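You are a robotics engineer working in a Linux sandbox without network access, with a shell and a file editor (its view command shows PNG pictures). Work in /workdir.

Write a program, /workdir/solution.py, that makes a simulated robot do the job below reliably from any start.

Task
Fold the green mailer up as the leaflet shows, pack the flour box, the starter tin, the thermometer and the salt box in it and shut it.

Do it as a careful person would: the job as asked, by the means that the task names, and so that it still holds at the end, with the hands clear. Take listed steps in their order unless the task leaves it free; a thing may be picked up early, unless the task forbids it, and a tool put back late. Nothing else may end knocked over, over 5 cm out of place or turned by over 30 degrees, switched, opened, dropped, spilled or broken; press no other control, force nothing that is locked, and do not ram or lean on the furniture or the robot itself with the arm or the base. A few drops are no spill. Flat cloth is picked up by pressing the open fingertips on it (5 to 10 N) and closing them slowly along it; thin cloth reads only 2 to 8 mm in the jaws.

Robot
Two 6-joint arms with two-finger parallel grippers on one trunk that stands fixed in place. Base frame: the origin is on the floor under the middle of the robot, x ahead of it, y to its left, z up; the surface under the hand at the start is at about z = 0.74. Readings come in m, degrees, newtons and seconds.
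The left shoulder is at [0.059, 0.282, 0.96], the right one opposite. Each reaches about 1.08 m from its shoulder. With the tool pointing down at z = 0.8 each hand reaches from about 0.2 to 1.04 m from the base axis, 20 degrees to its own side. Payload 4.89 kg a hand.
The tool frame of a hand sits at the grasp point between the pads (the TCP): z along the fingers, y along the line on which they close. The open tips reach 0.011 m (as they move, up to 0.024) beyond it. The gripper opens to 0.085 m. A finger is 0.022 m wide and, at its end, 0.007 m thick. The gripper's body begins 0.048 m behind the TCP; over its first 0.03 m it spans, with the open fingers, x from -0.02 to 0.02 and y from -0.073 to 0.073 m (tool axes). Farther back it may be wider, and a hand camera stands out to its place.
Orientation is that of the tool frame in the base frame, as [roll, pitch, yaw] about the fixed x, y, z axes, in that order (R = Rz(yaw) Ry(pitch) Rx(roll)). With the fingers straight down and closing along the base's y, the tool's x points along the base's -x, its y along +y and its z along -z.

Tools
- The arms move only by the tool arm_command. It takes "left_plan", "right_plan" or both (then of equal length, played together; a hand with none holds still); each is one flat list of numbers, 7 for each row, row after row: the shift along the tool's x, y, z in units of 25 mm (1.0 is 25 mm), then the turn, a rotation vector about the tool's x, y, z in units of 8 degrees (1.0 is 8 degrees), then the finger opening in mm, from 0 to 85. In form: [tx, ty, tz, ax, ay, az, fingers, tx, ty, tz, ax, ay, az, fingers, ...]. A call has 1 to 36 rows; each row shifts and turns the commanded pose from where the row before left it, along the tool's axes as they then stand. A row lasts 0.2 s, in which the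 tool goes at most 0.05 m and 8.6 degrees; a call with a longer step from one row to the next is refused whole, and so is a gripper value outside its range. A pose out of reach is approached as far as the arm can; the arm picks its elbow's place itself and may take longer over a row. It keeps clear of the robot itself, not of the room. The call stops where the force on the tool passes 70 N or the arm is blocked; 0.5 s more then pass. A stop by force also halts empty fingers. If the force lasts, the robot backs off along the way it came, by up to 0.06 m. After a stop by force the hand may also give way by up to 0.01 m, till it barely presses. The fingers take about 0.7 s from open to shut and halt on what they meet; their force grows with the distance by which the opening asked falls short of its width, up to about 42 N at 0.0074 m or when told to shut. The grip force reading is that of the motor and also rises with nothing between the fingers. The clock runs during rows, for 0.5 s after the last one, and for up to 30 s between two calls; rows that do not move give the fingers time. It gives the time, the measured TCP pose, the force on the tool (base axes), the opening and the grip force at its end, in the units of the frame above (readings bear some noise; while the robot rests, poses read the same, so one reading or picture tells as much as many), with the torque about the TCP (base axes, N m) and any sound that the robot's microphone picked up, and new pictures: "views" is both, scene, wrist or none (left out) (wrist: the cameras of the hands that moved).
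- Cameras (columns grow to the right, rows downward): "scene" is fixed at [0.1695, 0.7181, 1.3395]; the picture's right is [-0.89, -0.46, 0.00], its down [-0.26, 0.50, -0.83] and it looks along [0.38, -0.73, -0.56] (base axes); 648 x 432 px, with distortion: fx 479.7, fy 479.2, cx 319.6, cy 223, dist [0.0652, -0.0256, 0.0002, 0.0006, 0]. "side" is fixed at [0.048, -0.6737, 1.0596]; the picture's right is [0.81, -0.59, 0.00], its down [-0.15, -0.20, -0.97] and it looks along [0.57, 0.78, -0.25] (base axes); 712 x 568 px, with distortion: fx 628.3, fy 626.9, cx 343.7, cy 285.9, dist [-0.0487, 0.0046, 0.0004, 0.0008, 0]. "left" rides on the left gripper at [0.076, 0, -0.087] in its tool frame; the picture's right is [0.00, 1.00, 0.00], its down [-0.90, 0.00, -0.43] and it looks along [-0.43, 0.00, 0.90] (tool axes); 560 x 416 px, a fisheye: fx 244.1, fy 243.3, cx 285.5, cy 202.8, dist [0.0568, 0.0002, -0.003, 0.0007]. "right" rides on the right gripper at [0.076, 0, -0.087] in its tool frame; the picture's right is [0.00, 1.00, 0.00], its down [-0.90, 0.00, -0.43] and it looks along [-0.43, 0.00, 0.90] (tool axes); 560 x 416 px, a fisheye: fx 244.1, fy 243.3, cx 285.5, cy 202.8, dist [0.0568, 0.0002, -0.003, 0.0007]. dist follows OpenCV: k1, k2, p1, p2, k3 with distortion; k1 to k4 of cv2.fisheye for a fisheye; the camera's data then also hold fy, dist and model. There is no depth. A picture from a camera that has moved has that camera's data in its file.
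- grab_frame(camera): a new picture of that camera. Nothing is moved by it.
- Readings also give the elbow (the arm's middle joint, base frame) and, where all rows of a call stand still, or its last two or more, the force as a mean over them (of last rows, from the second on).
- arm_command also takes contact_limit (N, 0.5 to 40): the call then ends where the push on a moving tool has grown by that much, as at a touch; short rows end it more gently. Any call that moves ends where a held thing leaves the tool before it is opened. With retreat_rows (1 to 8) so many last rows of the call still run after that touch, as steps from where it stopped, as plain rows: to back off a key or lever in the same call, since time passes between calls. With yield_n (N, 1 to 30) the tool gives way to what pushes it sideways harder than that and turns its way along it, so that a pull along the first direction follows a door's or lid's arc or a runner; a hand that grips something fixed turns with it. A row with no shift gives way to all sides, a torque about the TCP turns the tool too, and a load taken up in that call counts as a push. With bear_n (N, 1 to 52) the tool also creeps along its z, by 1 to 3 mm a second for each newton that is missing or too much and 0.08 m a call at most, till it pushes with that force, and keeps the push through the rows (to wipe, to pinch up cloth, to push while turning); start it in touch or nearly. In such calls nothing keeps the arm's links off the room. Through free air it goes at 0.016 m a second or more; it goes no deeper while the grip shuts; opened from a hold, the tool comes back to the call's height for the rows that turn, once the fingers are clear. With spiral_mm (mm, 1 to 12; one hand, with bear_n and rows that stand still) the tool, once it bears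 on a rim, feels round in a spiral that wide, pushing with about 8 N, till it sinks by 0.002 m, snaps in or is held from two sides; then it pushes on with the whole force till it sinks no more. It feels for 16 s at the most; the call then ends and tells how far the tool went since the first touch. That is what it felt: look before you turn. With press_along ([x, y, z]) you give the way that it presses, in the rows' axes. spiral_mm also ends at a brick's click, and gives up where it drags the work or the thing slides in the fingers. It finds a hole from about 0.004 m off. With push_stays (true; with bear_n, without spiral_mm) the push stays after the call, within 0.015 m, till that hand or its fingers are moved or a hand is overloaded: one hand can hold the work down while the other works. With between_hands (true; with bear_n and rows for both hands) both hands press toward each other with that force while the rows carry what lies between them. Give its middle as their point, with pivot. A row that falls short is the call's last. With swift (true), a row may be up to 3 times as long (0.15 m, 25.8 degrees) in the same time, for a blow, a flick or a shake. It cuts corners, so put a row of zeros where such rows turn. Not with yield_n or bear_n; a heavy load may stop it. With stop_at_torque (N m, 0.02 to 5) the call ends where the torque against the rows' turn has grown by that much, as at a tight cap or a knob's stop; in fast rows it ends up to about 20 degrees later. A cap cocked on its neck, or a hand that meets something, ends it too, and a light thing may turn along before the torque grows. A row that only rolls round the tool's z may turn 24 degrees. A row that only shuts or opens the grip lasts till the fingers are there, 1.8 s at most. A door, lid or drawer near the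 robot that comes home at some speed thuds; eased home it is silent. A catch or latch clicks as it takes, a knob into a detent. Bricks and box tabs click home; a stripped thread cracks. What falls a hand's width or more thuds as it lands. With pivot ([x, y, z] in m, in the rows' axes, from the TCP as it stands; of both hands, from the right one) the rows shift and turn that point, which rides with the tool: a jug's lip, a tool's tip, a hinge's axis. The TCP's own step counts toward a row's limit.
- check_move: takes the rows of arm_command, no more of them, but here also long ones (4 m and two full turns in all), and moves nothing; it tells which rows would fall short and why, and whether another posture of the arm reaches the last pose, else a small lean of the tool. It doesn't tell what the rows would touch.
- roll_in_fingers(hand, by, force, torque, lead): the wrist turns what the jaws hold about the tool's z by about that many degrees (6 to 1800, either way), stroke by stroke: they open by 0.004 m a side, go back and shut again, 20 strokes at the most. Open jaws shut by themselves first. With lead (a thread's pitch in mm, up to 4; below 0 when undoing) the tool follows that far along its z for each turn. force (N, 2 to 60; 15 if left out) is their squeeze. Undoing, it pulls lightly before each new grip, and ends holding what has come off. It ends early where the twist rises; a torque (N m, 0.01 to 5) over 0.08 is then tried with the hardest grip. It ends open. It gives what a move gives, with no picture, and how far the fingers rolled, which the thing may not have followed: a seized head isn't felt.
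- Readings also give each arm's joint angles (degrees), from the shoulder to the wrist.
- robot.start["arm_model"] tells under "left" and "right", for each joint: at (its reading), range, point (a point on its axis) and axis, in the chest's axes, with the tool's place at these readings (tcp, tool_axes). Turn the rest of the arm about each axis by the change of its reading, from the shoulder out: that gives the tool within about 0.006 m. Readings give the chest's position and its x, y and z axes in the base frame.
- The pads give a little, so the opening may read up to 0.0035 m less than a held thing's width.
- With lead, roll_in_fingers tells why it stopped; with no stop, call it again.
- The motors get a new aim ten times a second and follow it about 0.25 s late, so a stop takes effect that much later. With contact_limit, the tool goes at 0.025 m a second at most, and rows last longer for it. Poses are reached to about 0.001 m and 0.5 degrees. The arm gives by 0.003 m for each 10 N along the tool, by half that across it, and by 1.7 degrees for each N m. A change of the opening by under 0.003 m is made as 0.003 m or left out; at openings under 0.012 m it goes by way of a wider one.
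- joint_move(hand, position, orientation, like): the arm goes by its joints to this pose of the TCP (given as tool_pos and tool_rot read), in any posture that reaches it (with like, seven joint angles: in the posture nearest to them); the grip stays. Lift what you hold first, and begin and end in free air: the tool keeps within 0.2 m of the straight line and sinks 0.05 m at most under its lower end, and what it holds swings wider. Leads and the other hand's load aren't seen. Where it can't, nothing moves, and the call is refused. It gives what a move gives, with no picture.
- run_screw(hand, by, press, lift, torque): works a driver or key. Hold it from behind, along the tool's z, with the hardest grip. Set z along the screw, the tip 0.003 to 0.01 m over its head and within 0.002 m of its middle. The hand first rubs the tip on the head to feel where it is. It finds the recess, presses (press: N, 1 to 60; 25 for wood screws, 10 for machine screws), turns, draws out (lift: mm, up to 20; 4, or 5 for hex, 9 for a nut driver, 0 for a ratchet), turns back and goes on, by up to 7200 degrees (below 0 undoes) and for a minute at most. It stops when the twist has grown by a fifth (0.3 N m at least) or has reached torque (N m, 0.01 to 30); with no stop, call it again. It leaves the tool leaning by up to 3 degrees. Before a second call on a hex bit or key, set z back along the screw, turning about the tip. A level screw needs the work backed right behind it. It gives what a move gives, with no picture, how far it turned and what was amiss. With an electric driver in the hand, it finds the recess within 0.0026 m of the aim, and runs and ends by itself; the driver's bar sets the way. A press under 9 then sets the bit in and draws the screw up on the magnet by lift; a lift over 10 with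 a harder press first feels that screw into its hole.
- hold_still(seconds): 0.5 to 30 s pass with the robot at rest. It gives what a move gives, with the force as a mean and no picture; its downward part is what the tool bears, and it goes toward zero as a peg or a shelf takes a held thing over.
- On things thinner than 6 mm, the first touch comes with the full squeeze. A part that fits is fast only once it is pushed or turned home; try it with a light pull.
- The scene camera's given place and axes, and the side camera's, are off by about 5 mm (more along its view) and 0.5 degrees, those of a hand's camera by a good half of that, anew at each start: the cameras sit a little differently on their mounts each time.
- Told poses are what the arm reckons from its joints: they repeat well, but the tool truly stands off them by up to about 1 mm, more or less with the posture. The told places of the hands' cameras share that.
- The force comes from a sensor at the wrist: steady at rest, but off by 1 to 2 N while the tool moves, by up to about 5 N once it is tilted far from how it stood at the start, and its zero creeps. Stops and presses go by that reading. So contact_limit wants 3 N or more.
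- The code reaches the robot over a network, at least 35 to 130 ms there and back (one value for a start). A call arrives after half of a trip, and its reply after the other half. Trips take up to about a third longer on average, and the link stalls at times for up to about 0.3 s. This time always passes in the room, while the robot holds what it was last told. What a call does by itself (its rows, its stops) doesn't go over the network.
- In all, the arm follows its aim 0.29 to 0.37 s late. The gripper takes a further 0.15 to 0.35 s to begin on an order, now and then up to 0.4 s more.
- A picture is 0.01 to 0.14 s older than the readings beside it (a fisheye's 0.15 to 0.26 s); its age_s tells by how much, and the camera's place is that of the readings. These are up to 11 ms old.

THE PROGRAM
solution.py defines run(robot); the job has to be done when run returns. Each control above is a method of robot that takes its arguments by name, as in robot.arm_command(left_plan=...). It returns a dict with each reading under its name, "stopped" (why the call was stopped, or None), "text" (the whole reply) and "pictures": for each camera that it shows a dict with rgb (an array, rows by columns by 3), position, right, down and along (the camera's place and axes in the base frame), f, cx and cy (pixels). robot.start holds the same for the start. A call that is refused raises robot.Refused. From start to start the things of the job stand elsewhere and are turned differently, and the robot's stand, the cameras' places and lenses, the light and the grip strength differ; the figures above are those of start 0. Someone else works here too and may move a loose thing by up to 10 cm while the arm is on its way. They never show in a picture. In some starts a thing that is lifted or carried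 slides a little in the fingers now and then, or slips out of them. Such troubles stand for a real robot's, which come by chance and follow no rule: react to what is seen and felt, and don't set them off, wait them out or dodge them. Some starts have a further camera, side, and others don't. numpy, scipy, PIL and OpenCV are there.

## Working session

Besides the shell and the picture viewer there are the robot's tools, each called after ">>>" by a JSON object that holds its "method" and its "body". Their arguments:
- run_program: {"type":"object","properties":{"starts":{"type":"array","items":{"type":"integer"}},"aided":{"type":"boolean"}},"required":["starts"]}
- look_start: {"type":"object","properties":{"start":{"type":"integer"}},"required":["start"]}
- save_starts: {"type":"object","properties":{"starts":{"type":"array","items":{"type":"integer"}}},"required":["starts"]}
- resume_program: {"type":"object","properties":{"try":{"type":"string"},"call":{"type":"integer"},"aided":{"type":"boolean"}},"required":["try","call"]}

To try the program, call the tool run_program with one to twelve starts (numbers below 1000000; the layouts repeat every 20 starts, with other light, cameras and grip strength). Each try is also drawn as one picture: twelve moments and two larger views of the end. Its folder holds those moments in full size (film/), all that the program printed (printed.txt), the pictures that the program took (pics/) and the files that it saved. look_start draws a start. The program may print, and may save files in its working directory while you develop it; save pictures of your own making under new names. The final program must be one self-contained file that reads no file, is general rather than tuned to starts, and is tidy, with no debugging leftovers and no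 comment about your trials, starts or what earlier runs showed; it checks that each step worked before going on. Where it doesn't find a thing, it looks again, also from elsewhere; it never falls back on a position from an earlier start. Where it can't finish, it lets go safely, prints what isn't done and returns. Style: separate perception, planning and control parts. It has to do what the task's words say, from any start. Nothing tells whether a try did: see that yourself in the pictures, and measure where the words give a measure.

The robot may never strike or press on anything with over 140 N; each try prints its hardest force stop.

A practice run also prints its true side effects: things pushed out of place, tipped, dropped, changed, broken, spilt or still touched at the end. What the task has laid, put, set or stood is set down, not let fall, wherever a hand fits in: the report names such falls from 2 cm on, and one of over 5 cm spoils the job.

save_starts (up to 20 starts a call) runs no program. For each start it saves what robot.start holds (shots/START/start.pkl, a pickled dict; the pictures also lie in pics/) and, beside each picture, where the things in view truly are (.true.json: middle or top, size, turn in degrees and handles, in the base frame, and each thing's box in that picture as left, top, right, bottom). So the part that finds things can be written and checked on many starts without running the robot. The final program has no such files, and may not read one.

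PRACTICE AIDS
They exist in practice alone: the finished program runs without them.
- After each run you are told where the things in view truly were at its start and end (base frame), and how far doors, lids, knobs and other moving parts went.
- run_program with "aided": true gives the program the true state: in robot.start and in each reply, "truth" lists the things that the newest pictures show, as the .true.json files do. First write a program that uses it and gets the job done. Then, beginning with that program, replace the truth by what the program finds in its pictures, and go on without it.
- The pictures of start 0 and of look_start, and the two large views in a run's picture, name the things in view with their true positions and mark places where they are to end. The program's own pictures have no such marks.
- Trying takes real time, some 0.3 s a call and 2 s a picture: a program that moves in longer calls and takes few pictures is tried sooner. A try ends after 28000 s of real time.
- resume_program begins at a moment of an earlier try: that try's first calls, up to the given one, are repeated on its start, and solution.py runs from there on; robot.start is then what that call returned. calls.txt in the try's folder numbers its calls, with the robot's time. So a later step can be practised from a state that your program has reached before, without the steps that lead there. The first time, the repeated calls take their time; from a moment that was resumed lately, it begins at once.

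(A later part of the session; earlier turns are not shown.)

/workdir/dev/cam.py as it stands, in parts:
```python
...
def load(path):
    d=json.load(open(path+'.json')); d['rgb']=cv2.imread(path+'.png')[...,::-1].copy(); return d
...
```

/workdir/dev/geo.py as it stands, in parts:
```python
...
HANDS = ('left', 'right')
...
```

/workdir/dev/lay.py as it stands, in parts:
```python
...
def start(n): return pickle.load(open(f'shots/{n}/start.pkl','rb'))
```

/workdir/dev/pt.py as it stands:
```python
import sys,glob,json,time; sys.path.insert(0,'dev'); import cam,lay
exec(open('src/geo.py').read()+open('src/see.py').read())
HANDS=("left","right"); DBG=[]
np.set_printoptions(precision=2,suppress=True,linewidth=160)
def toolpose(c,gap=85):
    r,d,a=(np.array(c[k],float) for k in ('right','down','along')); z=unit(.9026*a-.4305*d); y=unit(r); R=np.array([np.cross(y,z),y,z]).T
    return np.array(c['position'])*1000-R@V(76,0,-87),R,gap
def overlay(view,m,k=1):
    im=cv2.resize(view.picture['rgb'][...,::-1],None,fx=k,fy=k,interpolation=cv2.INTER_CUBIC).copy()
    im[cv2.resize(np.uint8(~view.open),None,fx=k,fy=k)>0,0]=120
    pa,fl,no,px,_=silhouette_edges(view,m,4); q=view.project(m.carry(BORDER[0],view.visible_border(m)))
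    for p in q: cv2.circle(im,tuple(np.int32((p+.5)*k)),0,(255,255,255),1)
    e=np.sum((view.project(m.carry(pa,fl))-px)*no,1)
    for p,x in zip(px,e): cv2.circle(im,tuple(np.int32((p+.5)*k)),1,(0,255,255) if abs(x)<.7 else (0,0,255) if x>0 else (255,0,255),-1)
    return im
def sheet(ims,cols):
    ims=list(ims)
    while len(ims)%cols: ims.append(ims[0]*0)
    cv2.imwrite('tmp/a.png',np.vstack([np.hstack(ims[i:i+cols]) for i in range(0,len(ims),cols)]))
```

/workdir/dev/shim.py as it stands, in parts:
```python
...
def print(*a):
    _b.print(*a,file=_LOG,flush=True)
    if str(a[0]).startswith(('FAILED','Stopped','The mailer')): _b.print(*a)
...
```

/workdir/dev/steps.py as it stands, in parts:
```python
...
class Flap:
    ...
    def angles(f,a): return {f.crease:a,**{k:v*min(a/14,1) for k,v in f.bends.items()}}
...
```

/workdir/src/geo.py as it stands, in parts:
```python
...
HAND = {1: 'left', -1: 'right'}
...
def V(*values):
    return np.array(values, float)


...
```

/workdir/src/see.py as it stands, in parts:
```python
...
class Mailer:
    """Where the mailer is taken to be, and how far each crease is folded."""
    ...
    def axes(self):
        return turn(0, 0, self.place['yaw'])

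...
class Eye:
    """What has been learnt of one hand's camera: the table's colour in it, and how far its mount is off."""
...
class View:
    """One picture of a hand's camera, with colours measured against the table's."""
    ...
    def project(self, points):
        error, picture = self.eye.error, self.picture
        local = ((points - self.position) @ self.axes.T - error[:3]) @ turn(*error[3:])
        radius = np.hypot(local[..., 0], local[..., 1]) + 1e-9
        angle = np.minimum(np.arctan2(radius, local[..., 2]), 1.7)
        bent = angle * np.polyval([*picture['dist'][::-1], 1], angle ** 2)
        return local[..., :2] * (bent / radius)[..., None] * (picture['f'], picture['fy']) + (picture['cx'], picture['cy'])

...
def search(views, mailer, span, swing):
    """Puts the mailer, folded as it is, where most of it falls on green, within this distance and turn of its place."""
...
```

>>> {"method": "run_program", "body": {"starts": [16,6], "aided": true}}

```text
start 16: the program ran to its end; ended at 692 s after 386 calls; force stops 0; side effects: none; picture: runs/039_start16/film.png
truly, at the start (base frame, m): green mailer middle [0.692, -0.007, 0.741], turned -121.0 degrees; flour box middle [0.653, 0.217, 0.748], turned -10.0 degrees; green mailer inside top [0.696, -0.009, 0.743], turned -121.0 degrees; starter tin middle [0.57, 0.33, 0.749], turned 137.0 degrees; thermometer middle [0.606, -0.296, 0.748], turned 50.0 degrees; salt box middle [0.783, -0.337, 0.748], turned -45.0 degrees; green mailer right inner wall middle [0.597, -0.167, 0.741], turned to 0.0 degrees (shut 90.0, open 0.0); green mailer right wall top middle [0.614, -0.14, 0.741], turned to 0.0 degrees (shut 90.0, open 0.0); green mailer right outer wall middle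 [0.63, -0.112, 0.741], turned to -0.0 degrees (shut 90.0, open 0.0); green mailer right front ear middle [0.564, -0.063, 0.741], turned to -0.0 degrees (shut 90.0, open 0.0); green mailer right back ear middle [0.705, -0.146, 0.741], turned to 0.0 degrees (shut 90.0, open 0.0); green mailer left front ear middle [0.68, 0.133, 0.741], turned to -0.0 degrees (shut 90.0, open 0.0); green mailer front wall middle [0.621, 0.035, 0.741], turned to 0.0 degrees (shut 90.0, open 0.0); green mailer right lid wing middle [0.782, -0.179, 0.741], turned to 0.0 degrees (shut 90.0, open 0.0); green mailer left outer wall middle [0.754, 0.099, 0.741], turned to -0.0 degrees (shut 90.0, open 0.0); green mailer back wall middle [0.764, -0.049, 0.741], turned to -0.0 degrees (shut 90.0, open 0.0)
truly, at the end (base frame, m): green mailer middle [0.653, -0.065, 0.741], turned -97.0 degrees; flour box middle [0.656, -0.026, 0.751], turned -8.0 degrees; green mailer inside top [0.657, -0.066, 0.743], turned -97.0 degrees; starter tin middle [0.657, -0.025, 0.769], turned 143.0 degrees; thermometer middle [0.649, -0.092, 0.751], turned 83.0 degrees; salt box middle [0.783, -0.337, 0.748], turned -45.0 degrees; green mailer right lid wing middle [0.695, -0.174, 0.853], turned to 1.2 degrees (shut 90.0, open 0.0); green mailer left lid wing middle [0.719, 0.031, 0.853], turned to 0.1 degrees (shut 90.0, open 0.0); green mailer tuck flap middle [0.707, -0.072, 0.93], turned to 1.1 degrees (shut 90.0, open 0.0); green mailer right wall top middle [0.643, -0.155, 0.799], turned to 93.3 degrees (shut 90.0, open 0.0); green mailer left wall top middle [0.664, 0.024, 0.8], turned to 84.0 degrees (shut 90.0, open 0.0); green mailer right outer wall middle [0.643, -0.158, 0.771], turned to 89.5 degrees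 (shut 90.0, open 0.0); green mailer right back ear middle [0.673, -0.158, 0.769], turned to 89.5 degrees (shut 90.0, open 0.0); green mailer lid middle [0.707, -0.072, 0.852], turned to 0.7 degrees (shut 90.0, open 0.0); green mailer right inner wall middle [0.643, -0.151, 0.771], turned to 85.9 degrees (shut 90.0, open 0.0); green mailer left front ear middle [0.634, 0.028, 0.769], turned to 89.5 degrees (shut 90.0, open 0.0)
truly, parts that move: green mailer right inner wall turns from 90 (shut) to 0 (open) degrees: 0 at the start, 0 to 109.5 on the way, 85.9 at the end; green mailer right wall top turns from 90 (shut) to 0 (open) degrees: 0 at the start, 0 to 98.9 on the way, 93.3 at the end; green mailer right outer wall turns from 90 (shut) to 0 (open) degrees: -0 at the start, -0.3 to 90.6 on the way, 89.5 at the end; green mailer right front ear turns from 90 (shut) to 0 (open) degrees: -0 at the start, -68.1 to 155.3 on the way, 89.5 at the end; green mailer right back ear turns from 90 (shut) to 0 (open) degrees: 0 at the start, -74.3 to 152.2 on the way, 89.5 at the end; green mailer left front ear turns from 90 (shut) to 0 (open) degrees: -0 at the start, -68.1 to 140.1 on the way, 89.5 at the end; green mailer front wall turns from 90 (shut) to 0 (open) degrees: 0 at the start, 0 to 159.4 on the way, 90.1 at the end; green mailer right lid wing turns from 90 (shut) to 0 (open) degrees: 0 at the start, 0 to 4.3 on the way, 1.2 at the end
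FAILED [231] pack: the flour box has been moved
FAILED [303] pack: the mailer has been moved
FAILED [311] pack: the mailer has been moved
FAILED [338] pack: the salt box has been moved
FAILED [352] pack: the salt box has been moved
FAILED [366] pack: the salt box has been moved
FAILED [380] pack: the salt box has been moved
Stopped: could not pack the salt box (the salt box has been moved). Not done: pack it, shut it.

start 6: the program ran to its end; ended at 642 s after 280 calls; force stops 0; side effects: none; picture: runs/039_start6/film.png
truly, at the start (base frame, m): green mailer middle [0.443, 0.016, 0.741], turned -86.0 degrees; flour box middle [0.625, 0.364, 0.748], turned -142.0 degrees; green mailer inside top [0.447, 0.016, 0.743], turned -86.0 degrees; starter tin middle [0.515, 0.294, 0.749], turned 5.0 degrees; thermometer middle [0.668, -0.25, 0.748], turned -13.0 degrees; salt box middle [0.661, -0.152, 0.748], turned -171.0 degrees; green mailer right inner wall middle [0.457, -0.171, 0.741], turned to 0.0 degrees (shut 90.0, open 0.0); green mailer right wall top middle [0.455, -0.139, 0.741], turned to 0.0 degrees (shut 90.0, open 0.0); green mailer right back ear middle [0.533, -0.092, 0.741], turned to 0.0 degrees (shut 90.0, open 0.0); green mailer right outer wall middle [0.453, -0.107, 0.741], turned to -0.0 degrees (shut 90.0, open 0.0); green mailer right lid wing middle [0.616, -0.075, 0.741], turned to 0.0 degrees (shut 90.0, open 0.0); green mailer right front ear middle [0.37, -0.104, 0.741], turned to -0.0 degrees (shut 90.0, open 0.0); letter o block middle [0.572, -0.415, 0.753], turned -170.0 degrees; letter h block middle [0.502, -0.425, 0.753], turned -87.0 degrees; warmer lid middle [0.687, 0.53, 0.755], turned -90.0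 degrees; letter s block middle [0.437, -0.42, 0.753], turned -82.0 degrees
truly, at the end (base frame, m): green mailer middle [0.551, 0.039, 0.741], turned -86.0 degrees; flour box middle [0.625, 0.364, 0.748], turned -142.0 degrees; green mailer inside top [0.555, 0.039, 0.743], turned -86.0 degrees; starter tin middle [0.515, 0.294, 0.749], turned 5.0 degrees; thermometer middle [0.668, -0.25, 0.748], turned -13.0 degrees; salt box middle [0.661, -0.152, 0.748], turned -171.0 degrees; green mailer left lid wing middle [0.596, 0.146, 0.853], turned to 1.1 degrees (shut 90.0, open 0.0); green mailer right lid wing middle [0.612, -0.06, 0.853], turned to 0.0 degrees (shut 90.0, open 0.0); green mailer left inner wall middle [0.542, 0.155, 0.802], turned to 47.7 degrees (shut 90.0, open 0.0); green mailer left wall top middle [0.54, 0.177, 0.781], turned to 54.7 degrees (shut 90.0, open 0.0); green mailer tuck flap middle [0.603, 0.043, 0.93], turned to 0.9 degrees (shut 90.0, open 0.0); green mailer left outer wall middle [0.542, 0.155, 0.76], turned to 38.4 degrees (shut 90.0, open 0.0); green mailer left back ear middle [0.574, 0.133, 0.769], turned to 85.1 degrees (shut 90.0, open 0.0); green mailer right front ear middle [0.527, -0.058, 0.769], turned to 79.4 degrees (shut 90.0, open 0.0); green mailer lid middle [0.604, 0.043, 0.852], turned to 0.7 degrees (shut 90.0, open 0.0); green mailer right inner wall middle [0.565, -0.147, 0.743], turned to 0.4 degrees (shut 90.0, open 0.0)
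truly, parts that move: green mailer right inner wall turns from 90 (shut) to 0 (open) degrees: 0 at the start, 0 to 2.5 on the way, 0.4 at the end; green mailer right wall top turns from 90 (shut) to 0 (open) degrees: 0 at the start, -0.7 to 1.9 on the way, 0.7 at the end; green mailer right back ear turns from 90 (shut) to 0 (open) degrees: 0 at the start, -75.4 to 147.8 on the way, 82.1 at the end; green mailer right outer wall turns from 90 (shut) to 0 (open) degrees: -0 at the start, -2.3 to 12.5 on the way, 0.3 at the end; green mailer right lid wing turns from 90 (shut) to 0 (open) degrees: 0 at the start, 0 to 0.1 on the way, 0 at the end; green mailer right front ear turns from 90 (shut) to 0 (open) degrees: -0 at the start, -68.6 to 142.6 on the way, 79.4 at the end; green mailer left inner wall turns from 90 (shut) to 0 (open) degrees: 0 at the start, 0 to 86.1 on the way, 47.7 at the end; green mailer left wall top turns from 90 (shut) to 0 (open) degrees: 0 at the start, 0 to 99.3 on the way, 54.7 at the end
Stopped: could not fold the left outer. Not done: fold it up, pack it, shut it.
```

```bash
cd /workdir; cat > lg <<'E'
#!/bin/bash
# ./lg RUN [from to]: summary, or the verbose lines between two call numbers
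f=$(ls -d runs/$1*)/log.txt
if [ -z "$2" ]; then grep -E '^(LOOK|FAILED|Stopped|The mailer|   sight|NOTE)|heard|^DO' $f | grep -v '^DO.*\(crease\|raise\|slide\)' | cut -c1-${W:-210}
else python3 - $f $2 $3 <<'P'
import sys,re
n=0
for l in open(sys.argv[1]):
    if 'STATE' in l: continue
    m=re.match(r'\s*(?:\w+ )?\[(\d+)\]',l)
    if m: n=int(m[1])
    if int(sys.argv[2])<=n<=int(sys.argv[3]): print(l.rstrip()[:200].strip())
P
fi
E
chmod +x lg; ./lg 039_start16; echo; ./lg 039_start6
```

```text
LOOK [4] t5 q [0.8] at 695.5 -9.1 -30.7 err [ 4.  -0.5] 0.0 | 
LOOK [11] t15 q [0.76] at 695.5 -9.1 -30.6 err [ 4.  -0.6] 0.1 | 
LOOK [23] t33 q [0.9] at 692.6 -5.9 -30.8 err [-0.1  0.8] -0.1 | 
LOOK [43] t67 q [0.88] at 694.8 -6.6 -31.0 err [-0.3  1. ] -0.3 | F=34/33
LOOK [62] t110 q [0.53] at 694.3 -6.8 -31.1 err [-1.3  0.7] -0.1 | F=54/36 B=0/14
LOOK [81] t155 q [0.85] at 692.9 -5.3 -31.6 err [-0.1  0.5] -0.4 | F=36/36 B=38/39
LOOK [98] t206 q [0.8] at 692.7 -3.1 -32.2 err [0.2 1.6] -0.2 | F=35 B=99 lbe=-38/-42 rbe=-38/-42
LOOK [114] t256 q [0.73] at 699.5 -4.7 -30.5 err [0.3 1.9] -0.5 | F=95/95 B=98 lfe=-38/-38 lbe=-38/-41 rfe=-38/-38 rbe=-38/-41
LOOK [126] t280 q [0.75] at 655.4 -62.5 -5.5 err [0.4 3.7] -0.4 | F=91/90 B=96/95 lfe=-38/-38 lbe=-38/-41 rfe=-38/-38 rbe=-38/-41
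DO [126] fold_ears -1
LOOK [144] t327 q [0.77] at 656.3 -62.4 -5.7 err [0.1 3.8] -0.4 | F=92/90 B=82/81 lfe=-38/-38 lbe=-38/-41 rfe=80/87 rbe=80/85
DO [144] fold_ears 1
LOOK [162] t374 q [0.81] at 654.7 -62.6 -6.0 err [-0.   3.5] -0.1 | F=91/90 B=80/80 lfe=80/78 lbe=80/82 rfe=80/87 rbe=80/85
DO [162] right_back_wall
LOOK [177] t403 q [0.8] at 656.2 -63.3 -6.2 err [-0.   3.6] -0.4 | F=91/90 B=93/92 lfe=80/78 lbe=80/82 rfe=80/87 rbe=80/85
DO [177] roll_side_wall -1
   [191] ['heard: click, click'] 
LOOK [202] t455 q [0.74] at 655.6 -61.0 -6.5 err [0. 5.] -0.4 | F=92/90 B=91 lfe=80/78 lbe=80/82 rfe=90/90 rbe=90/90 ro=90/90 rt=90/93 ri=90/86
DO [202] roll_side_wall 1
   [216] ['heard: click, click'] 
LOOK [227] t508 q [0.68] at 654.3 -61.2 -7.1 err [-0.   4.9] -0.5 | F=92/90 B=90 lfe=90/90 lbe=90/90 lo=90/90 lt=90/84 li=90/95 rfe=90/90 rbe=90/90 ro=90/90 rt=90/93 ri=90/86
DO [227] pack flour box
   sight flour box span 330: (array([108.2, 517.7]), 70) true (array([-35.8, 275.9,   7.8]), -3, 0)
   sight flour box span 25: None true (array([-35.8, 275.9,   7.8]), -3, 0)
FAILED [231] pack: the flour box has been moved
LOOK [235] t516 q [0.7] at 655.1 -61.5 -7.4 err [0.3 4.5] -0.4 | F=91 B=90 lfe=90 lbe=90 lo=90 lt=90/84 li=90 rfe=90/90 rbe=90/90 ro=90/90 rt=90/93 ri=90/86
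DO [235] pack flour box
   sight flour box span 330: None true (array([-37.8, 275.9,   7.8]), -3, 0)
   sight flour box span 330: None true (array([-37.8, 275.9,   7.8]), -3, 0)
   sight flour box span 330: (array([-36., 274.]), 178) true (array([-37.8, 275.9,   7.8]), -3, 0)
   sight flour box span 25: (array([-34.3, 276.9]), 177) true (array([-37.8, 275.9,   7.8]), -3, 0)
   sight flour box span 25: (array([-32.9, 277. ]), 177) true (array([-37.8, 275.9,   7.8]), -3, 0)
LOOK [265] t550 q [0.68] at 654.5 -60.3 -6.9 err [0.5 5.2] -0.2 | F=91/90 B=90/90 lfe=90/90 lbe=90/90 lo=90/90 lt=90/84 li=90/95 rfe=90 rbe=90/90 ro=90/90 rt=90/93 ri=90/86
DO [265] pack starter tin
   sight starter tin span 330: (array([-130.5,  379.6]), 142) true (array([-130.9,  377.2,    8.8]), 144, 0)
   sight starter tin span 25: (array([-130.3,  378.6]), 97) true (array([-130.9,  377.2,    8.8]), 144, 0)
   sight starter tin span 25: (array([-129.3,  378.2]), 187) true (array([-130.9,  377.2,    8.8]), 144, 0)
LOOK [288] t578 q [0.68] at 654.6 -60.4 -7.0 err [0.5 4.6] -0.3 | F=91 B=90 lfe=90/90 lbe=90 lo=90 lt=90/84 li=90 rfe=90 rbe=90/90 ro=90/90 rt=90/93 ri=90/86
DO [288] pack thermometer
   sight thermometer span 330: (array([ -16.9, -256.8]), 149) true (array([ -16.2, -257.6,    7.8]), 59, 0)
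   sight thermometer span 25: (array([ -14.1, -256.9]), 58) true (array([ -16.2, -257.6,    7.8]), 59, 0)
   sight thermometer span 25: (array([ -12.9, -257.5]), 58) true (array([ -16.2, -257.6,    7.8]), 59, 0)
FAILED [303] pack: the mailer has been moved
LOOK [308] t600 q [0.69] at 654.4 -60.3 -7.1 err [0.3 5. ] -0.3 | F=92/90 B=90/90 lfe=90/90 lbe=90 lo=90 lt=90/84 li=90 rfe=90/90 rbe=90/90 ro=90/90 rt=90/93 ri=90/86
DO [308] pack thermometer
FAILED [311] pack: the mailer has been moved
LOOK [316] t610 q [0.68] at 654.0 -60.5 -6.8 err [-0.1  4.7] 0.0 | F=92/90 B=90/90 lfe=90/90 lbe=90 lo=90 lt=90/84 li=90 rfe=90/90 rbe=90/90 ro=90/90 rt=90/93 ri=90/86
DO [316] pack thermometer
LOOK [328] t626 q [0.69] at 654.1 -60.2 -7.1 err [-0.1  5. ] -0.3 | F=93/90 B=90/90 lfe=90/90 lbe=90 lo=90 lt=90/84 li=90 rfe=90/90 rbe=90/90 ro=90/90 rt=90/93 ri=90/86
DO [328] pack salt box
   sight salt box span 330: None true (array([ 162.3, -258.7,    7.8]), -38, 0)
   sight salt box span 330: None true (array([ 162.3, -258.7,    7.8]), -38, 0)
   sight salt box span 330: (array([-189.7, -306.2]), 100) true (array([ 162.3, -258.7,    7.8]), -38, 0)
   sight salt box span 25: None true (array([ 162.3, -258.7,    7.8]), -38, 0)
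FAILED [338] pack: the salt box has been moved
LOOK [342] t641 q [0.69] at 654.2 -60.6 -7.0 err [0.1 4.3] -0.3 | F=92 B=90 lfe=90/90 lbe=90 lo=90 lt=90/84 li=90 rfe=90 rbe=90/90 ro=90/90 rt=90/93 ri=90/86
DO [342] pack salt box
   sight salt box span 330: None true (array([ 161.6, -258.6,    7.8]), -38, 0)
   sight salt box span 330: None true (array([ 161.6, -258.6,    7.8]), -38, 0)
   sight salt box span 330: (array([-189.1, -307.4]), 107) true (array([ 161.6, -258.6,    7.8]), -38, 0)
   sight salt box span 25: None true (array([ 161.6, -258.6,    7.8]), -38, 0)
FAILED [352] pack: the salt box has been moved
LOOK [356] t656 q [0.69] at 654.2 -60.2 -7.1 err [0.1 4.7] -0.4 | F=93 B=90 lfe=90/90 lbe=90 lo=90 lt=90/84 li=90 rfe=90/90 rbe=90/90 ro=90/90 rt=90/93 ri=90/86
DO [356] pack salt box
   sight salt box span 330: None true (array([ 162.2, -258.6,    7.8]), -38, 0)
   sight salt box span 330: None true (array([ 162.2, -258.6,    7.8]), -38, 0)
   sight salt box span 330: (array([-189.3, -307.4]), 104) true (array([ 162.2, -258.6,    7.8]), -38, 0)
   sight salt box span 25: None true (array([ 162.2, -258.6,    7.8]), -38, 0)
FAILED [366] pack: the salt box has been moved
LOOK [370] t672 q [0.7] at 654.2 -60.2 -7.1 err [0.1 4.7] -0.3 | F=92 B=90 lfe=90/90 lbe=90 lo=90 lt=90/84 li=90 rfe=90 rbe=90/90 ro=90/90 rt=90/93 ri=90/86
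DO [370] pack salt box
   sight salt box span 330: None true (array([ 161.8, -258.9,    7.8]), -38, 0)
   sight salt box span 330: None true (array([ 161.8, -258.9,    7.8]), -38, 0)
   sight salt box span 330: (array([-188.8, -308.3]), 104) true (array([ 161.8, -258.9,    7.8]), -38, 0)
   sight salt box span 25: None true (array([ 161.8, -258.9,    7.8]), -38, 0)
FAILED [380] pack: the salt box has been moved
LOOK [384] t690 q [0.67] at 654.2 -60.3 -6.9 err [0.1 4.6] -0.1 | F=92 B=90 lfe=90/90 lbe=90 lo=90 lt=90/84 li=90 rfe=90 rbe=90/90 ro=90/90 rt=90/93 ri=90/86
Stopped: could not pack the salt box (the salt box has been moved). Not done: pack it, shut it.

LOOK [4] t4 q [0.68] at 440.9 13.4 4.3 err [-2.3 -2.5] 0.1 | 
LOOK [11] t14 q [0.69] at 441.0 13.3 4.4 err [-2.4 -2.6] 0.2 | 
LOOK [23] t32 q [0.9] at 442.9 14.7 4.7 err [-0.2 -1.3] 0.5 | 
LOOK [43] t64 q [0.91] at 444.7 14.3 4.9 err [-0.5 -1.5] 0.6 | F=34/33
LOOK [62] t106 q [0.88] at 443.8 14.1 5.1 err [-0.5 -1.1] 0.3 | F=36/36 B=39/38
LOOK [79] t158 q [0.79] at 442.9 14.6 5.3 err [-0.1 -0.4] 0.3 | F=36 B=99 lbe=-38/-42 rbe=-38/-42
LOOK [95] t209 q [0.7] at 450.1 12.9 3.6 err [-0.1 -2.3] 0.6 | F=94/95 B=98 lfe=-38/-38 lbe=-38/-42 rfe=-38/-38 rbe=-38/-42
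LOOK [107] t233 q [0.82] at 553.8 34.2 1.6 err [-0.3 -2. ] 0.6 | F=93/90 B=97/96 lfe=-38/-38 lbe=-38/-42 rfe=-38/-38 rbe=-38/-42
DO [107] fold_ears 1
LOOK [125] t279 q [0.83] at 553.6 33.0 1.9 err [-0.5 -2.8] 0.7 | F=92/90 B=82/82 lfe=80/86 lbe=80/85 rfe=-38/-38 rbe=-38/-42
DO [125] fold_ears -1
LOOK [143] t326 q [0.87] at 551.8 33.1 2.3 err [-0.3 -2.7] 0.3 | F=92/90 B=82/82 lfe=80/86 lbe=80/85 rfe=80/80 rbe=80/82
DO [143] right_back_wall
LOOK [158] t355 q [0.86] at 552.0 33.6 2.5 err [-0.  -2.6] 0.5 | F=92/90 B=93/92 lfe=80/86 lbe=80/85 rfe=80/80 rbe=80/82
DO [158] roll_side_wall 1
LOOK [184] t407 q [0.86] at 552.8 34.6 2.8 err [-0.4 -1.7] 0.5 | F=92/90 B=91 lfe=90/86 lbe=90/86 lo=50/50 lt=40/55 li=60/48 rfe=80/80 rbe=80/82
DO [184] roll_side_wall 1
LOOK [214] t481 q [0.75] at 552.4 35.1 3.2 err [-0.3 -1.8] 0.3 | F=91/90 B=90 lfe=90/85 lbe=90/85 lo=40/39 lt=40/55 li=60/48 rfe=80/80 rbe=80/82
DO [214] roll_side_wall 1
LOOK [246] t560 q [0.74] at 551.7 35.6 4.0 err [-0.4 -1.6] 0.3 | F=91/90 B=91 lfe=90/86 lbe=90/85 lo=40/38 lt=40/55 li=60/48 rfe=80/80 rbe=80/82
DO [246] roll_side_wall 1
LOOK [278] t639 q [0.76] at 550.5 36.9 4.8 err [-0.7 -2. ] 0.6 | F=92/90 B=91 lfe=90/86 lbe=90/85 lo=40/38 lt=40/55 li=60/48 rfe=80/79 rbe=80/82
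Stopped: could not fold the left outer. Not done: fold it up, pack it, shut it.
```

```bash
cd /workdir; cat runs/039_start16/pics/003_left.json | head -c 700; echo; cat > dev/looks.py <<'E'
exec(open('dev/pt.py').read())
SHORT={'front':'F','back':'B','lid':'L','tuck':'T',**{f'{h} {n}':h[0]+t for h in HAND.values() for n,t in (('front ear','fe'),('back ear','be'),('outer','o'),('top','t'),('inner','i'),('wing','w'))}}
LONG={v:k for k,v in SHORT.items()}
def picture(f):
    c=json.load(open(f[:-4]+'.json')); c['rgb']=cv2.imread(f)[...,::-1].copy(); return c
class Run:
    def __init__(s,name):
        s.dir=glob.glob(f'runs/{name}*')[0]
        F=sorted((f for f in glob.glob(s.dir+'/pics/*.png') if not f.split('/')[-1].startswith('000')),key=lambda f:int(f.split('/')[-1].split('_')[0]))
        G=[int(l.split()[0]) for l in open(s.dir+'/calls.txt') if 'grab_frame' in l]
        assert len(F)==len(G),(len(F),len(G)); s.pic=dict(zip(G,F)); s.looks={}
        L=open(s.dir+'/log.txt').read().split('\n')
        for l,st in zip(L,L[1:]):
            if l.startswith('LOOK'):
                n=int(l.split('[')[1].split(']')[0]); S=eval(st.split(None,2)[2]); m=Mailer(0,0,0); m.place.update(S['place']); m.angles.update(S['angles'])
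                t=copy.deepcopy(m); e=re.search(r'err \[(.*?)\] (\S+)',l)
                if e:
                    d=m.axes@V(*map(float,e[1].split()),0); t.place['x']-=d[0]; t.place['y']-=d[1]; t.place['yaw']-=float(e[2])
                    for k,v in re.findall(r'(\w+)=-?\d+/(-?\d+)',l): t.angles[LONG[k]]=float(v)
                s.looks[n]=(S,m,t)
    def eyes(s,n):
        S=s.looks[min([k for k in s.looks if k>=n] or [max(s.looks)])][0]; E={}
        for side in HAND:
            E[side]=e=Eye.__new__(Eye); e.error=V(*S['eyes'][side][0]); e.table_colour=V(*S['eyes'][side][1])
        return E
    def views(s,n,E=None):
        E=E or s.eyes(n); P={1:picture(s.pic[n-1]),-1:picture(s.pic[n])}
        return [View(P[k],E[k],toolpose(P[k],20),toolpose(P[-k],20)) for k in HAND]
    def view(s,n,gap=20,E=None):
        E=E or s.eyes(n); P=picture(s.pic[n]); k=1 if 'left' in s.pic[n] else -1
        return View(P,E[k],toolpose(P,gap),(V(0,0,3000),np.eye(3),20))
def err(m,t): return np.r_[((m.origin-t.origin)@t.axes)[:2],m.place['yaw']-t.place['yaw']]
E
cat > tmp/t.py <<'E'
exec(open('dev/looks.py').read())
r=Run('039_start16'); ims=[]
for n in (177,227):
    S,m,t=r.looks[n]; vs=r.views(n)
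    print(S['eyes'],m.place)
    for v in vs:
        q=v.project(m.origin); x0=int(np.clip(q[0]-150,0,260)); 
        ims.append(overlay(v,t,3)[150:1150,x0*3:x0*3+900])
sheet(ims,2)
E
python3 tmp/t.py
```

```text
{"position": [0.7117, 0.2367, 1.0939], "right": [0.5109, 0.8596, 0.002], "down": [0.8453, -0.5029, 0.1806], "along": [0.1563, -0.0906, -0.9836], "f": 244.1, "cx": 285.5, "cy": 202.8, "fy": 243.3, "dist": [0.0568, 0.0002, -0.003, 0.0007], "model": "fisheye", "age_s": 0.237}
{1: ([1.035, -1.107, -4.96, 0.119, -0.023, 0.413], [165.0, 140.0, 101.0]), -1: ([1.761, -0.277, -6.294, 0.24, -0.249, -0.099], [173.0, 147.0, 108.0])} {'x': 656.2242038245008, 'y': -63.26165802805711, 'z': 740.2037554981016, 'yaw': -6.188824720821975}
{1: ([1.035, -1.107, -4.96, 0.119, -0.023, 0.413], [165.0, 140.0, 101.0]), -1: ([1.761, -0.277, -6.294, 0.24, -0.249, -0.099], [173.0, 147.0, 108.0])} {'x': 654.3311756251877, 'y': -61.193888105544126, 'z': 740.2037554981016, 'yaw': -7.113556237355208}
```

View /workdir/tmp/a.png

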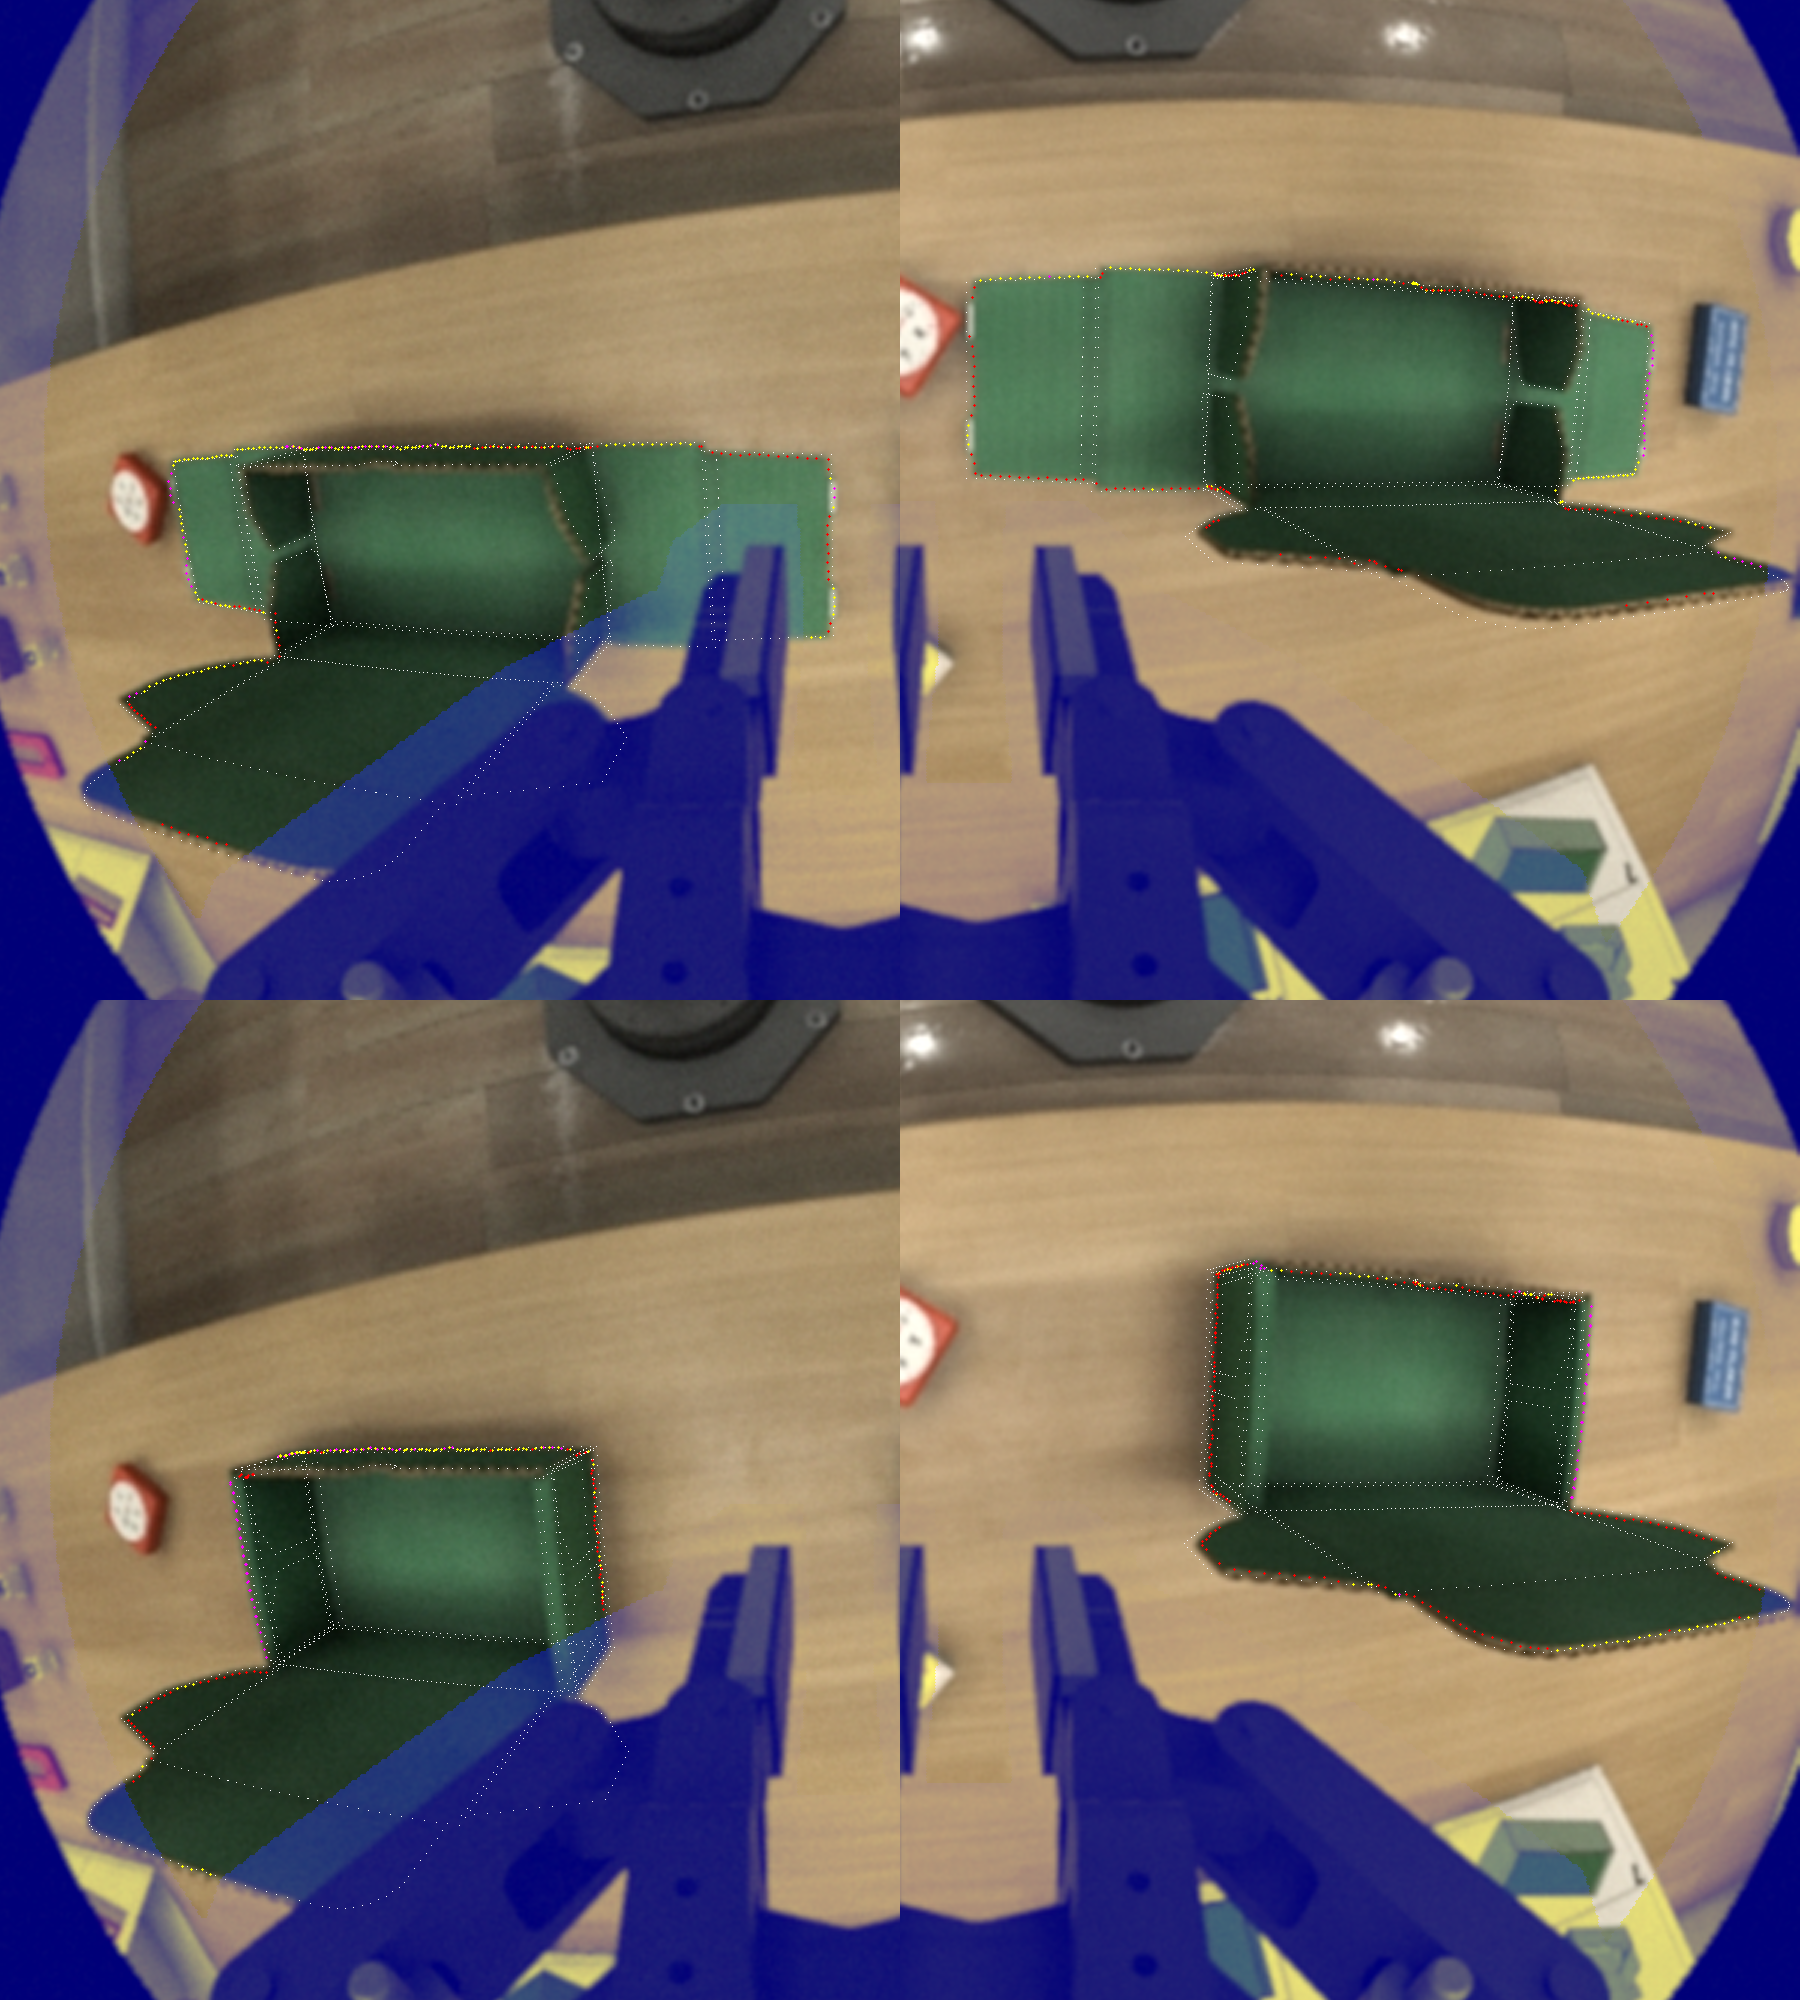

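```bash
cd /workdir; cat > tmp/t.py <<'E'
exec(open('dev/looks.py').read())
def ca(p):
    im=cv2.GaussianBlur(np.float32(p['rgb']),(0,0),1.0); h,w=im.shape[:2]; yy,xx=np.mgrid[:h,:w]; u,v=xx-p['cx'],yy-p['cy']
    L=np.log(im+20); G=L[...,1]; gx,gy=np.gradient(G)[::-1]; out=[]
    for c in (0,2):
        D=L[...,c]-G; hp=lambda a:a-cv2.GaussianBlur(np.float32(a),(0,0),2.5)
        A=np.stack([hp(gx*u+gy*v),hp(gx),hp(gy),hp(G)],-1); m=(np.hypot(u,v)<265)&(np.hypot(gx,gy)>0.03)
        a,b=A[m],hp(D)[m]; wgt=np.ones(len(b))
        for _ in range(5):
            x=np.linalg.lstsq(a*wgt[:,None],b*wgt,rcond=None)[0]; wgt=1/np.sqrt(1+((a@x-b)/0.01)**2)
        out.append(np.r_[x[0]*250,x[1:]])
    return np.array(out).ravel()
for n in range(0,20,2):
    s=lay.start(n); print(n,*[ca(s['pictures'][h]) for h in HANDS])
r=Run('039_start16')
for n in (22,23,226,227): print(n,ca(picture(r.pic[n])))
v=r.views(227)[1]; print(v.picture['rgb'][186,355:372].T); print(v.picture['rgb'][190,484:500].T)
v=r.views(227)[0]; print(v.picture['rgb'][240,78:94].T); print(v.picture['rgb'][220,192:208].T)
E
python3 tmp/t.py
```

```text
0 [-0.01 -0.01  0.   -0.01  0.01  0.01  0.01  0.02] [-0.01 -0.01  0.01 -0.03  0.01 -0.    0.01  0.04]
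2 [-0.04 -0.    0.02 -0.03  0.05  0.01 -0.02  0.05] [-0.04 -0.02  0.04 -0.05  0.04  0.   -0.02  0.06]
4 [-0.02 -0.01  0.01 -0.03  0.02  0.   -0.    0.05] [-0.03 -0.    0.03 -0.04  0.03  0.   -0.02  0.05]
6 [-0.01 -0.   -0.   -0.02  0.    0.    0.02  0.04] [-0.02 -0.   -0.   -0.04  0.02  0.01  0.02  0.05]
8 [-0.    0.   -0.01 -0.02  0.    0.    0.01  0.04] [-0.02 -0.    0.01 -0.03  0.01 -0.    0.01  0.04]
10 [-0.02 -0.    0.01 -0.    0.03  0.01 -0.    0.02] [-0.02 -0.01  0.01 -0.02  0.02  0.01  0.01  0.04]
12 [-0.01 -0.   -0.   -0.03  0.    0.    0.01  0.05] [-0.01 -0.   -0.   -0.05  0.    0.   -0.    0.05]
14 [-0.04 -0.01  0.01 -0.01  0.03  0.02 -0.    0.  ] [-0.02 -0.01  0.01 -0.01  0.02  0.   -0.    0.02]
16 [-0.03  0.    0.01 -0.01  0.04  0.01  0.01  0.02] [-0.04 -0.02  0.01 -0.02  0.05  0.02  0.02  0.02]
18 [-0.03  0.   -0.   -0.08  0.03  0.    0.01  0.06] [-0.03 -0.02  0.02 -0.03  0.04  0.01  0.    0.04]
22 [-0.06  0.01  0.02 -0.01  0.08 -0.    0.    0.01]
23 [-0.07 -0.01  0.01  0.    0.08 -0.01  0.01 -0.01]
226 [-0.06 -0.01 -0.    0.    0.07  0.02  0.01  0.  ]
227 [-0.04 -0.01 -0.   -0.01  0.04 -0.    0.02  0.02]
[[122 118 113 108 106 101  95  83  63  44  34  33  36  34  36  39  40]
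 [103  99  95  91  88  86  81  73  61  51  48  50  54  54  57  61  63]
 [ 78  77  74  70  68  64  62  55  43  31  29  31  34  32  34  37  39]]
[[ 63  77  95 134 172 189 192 192 194 195 197 198 196 194 195 195]
 [ 97 108 116 135 157 164 162 162 164 165 166 165 164 165 165 165]
 [ 68  77  81  99 118 123 121 120 122 123 124 124 122 121 122 123]]
[[162 160 160 159 157 157 152 130  93  66  54  46  36  31  29  29]
 [134 134 135 133 132 134 132 122 102  88  85  76  63  57  54  54]
 [ 97  95  96  95  94  97  96  88  68  58  57  51  42  37  33  32]]
[[ 42  42  41  39  41  37  38  39  39  42  61  85 100 109 111 113]
 [ 68  66  64  64  66  62  62  60  57  55  66  81  89  94  95  96]
 [ 42  40  40  39  40  37  37  36  35  34  45  59  66  71  71  71]]
```

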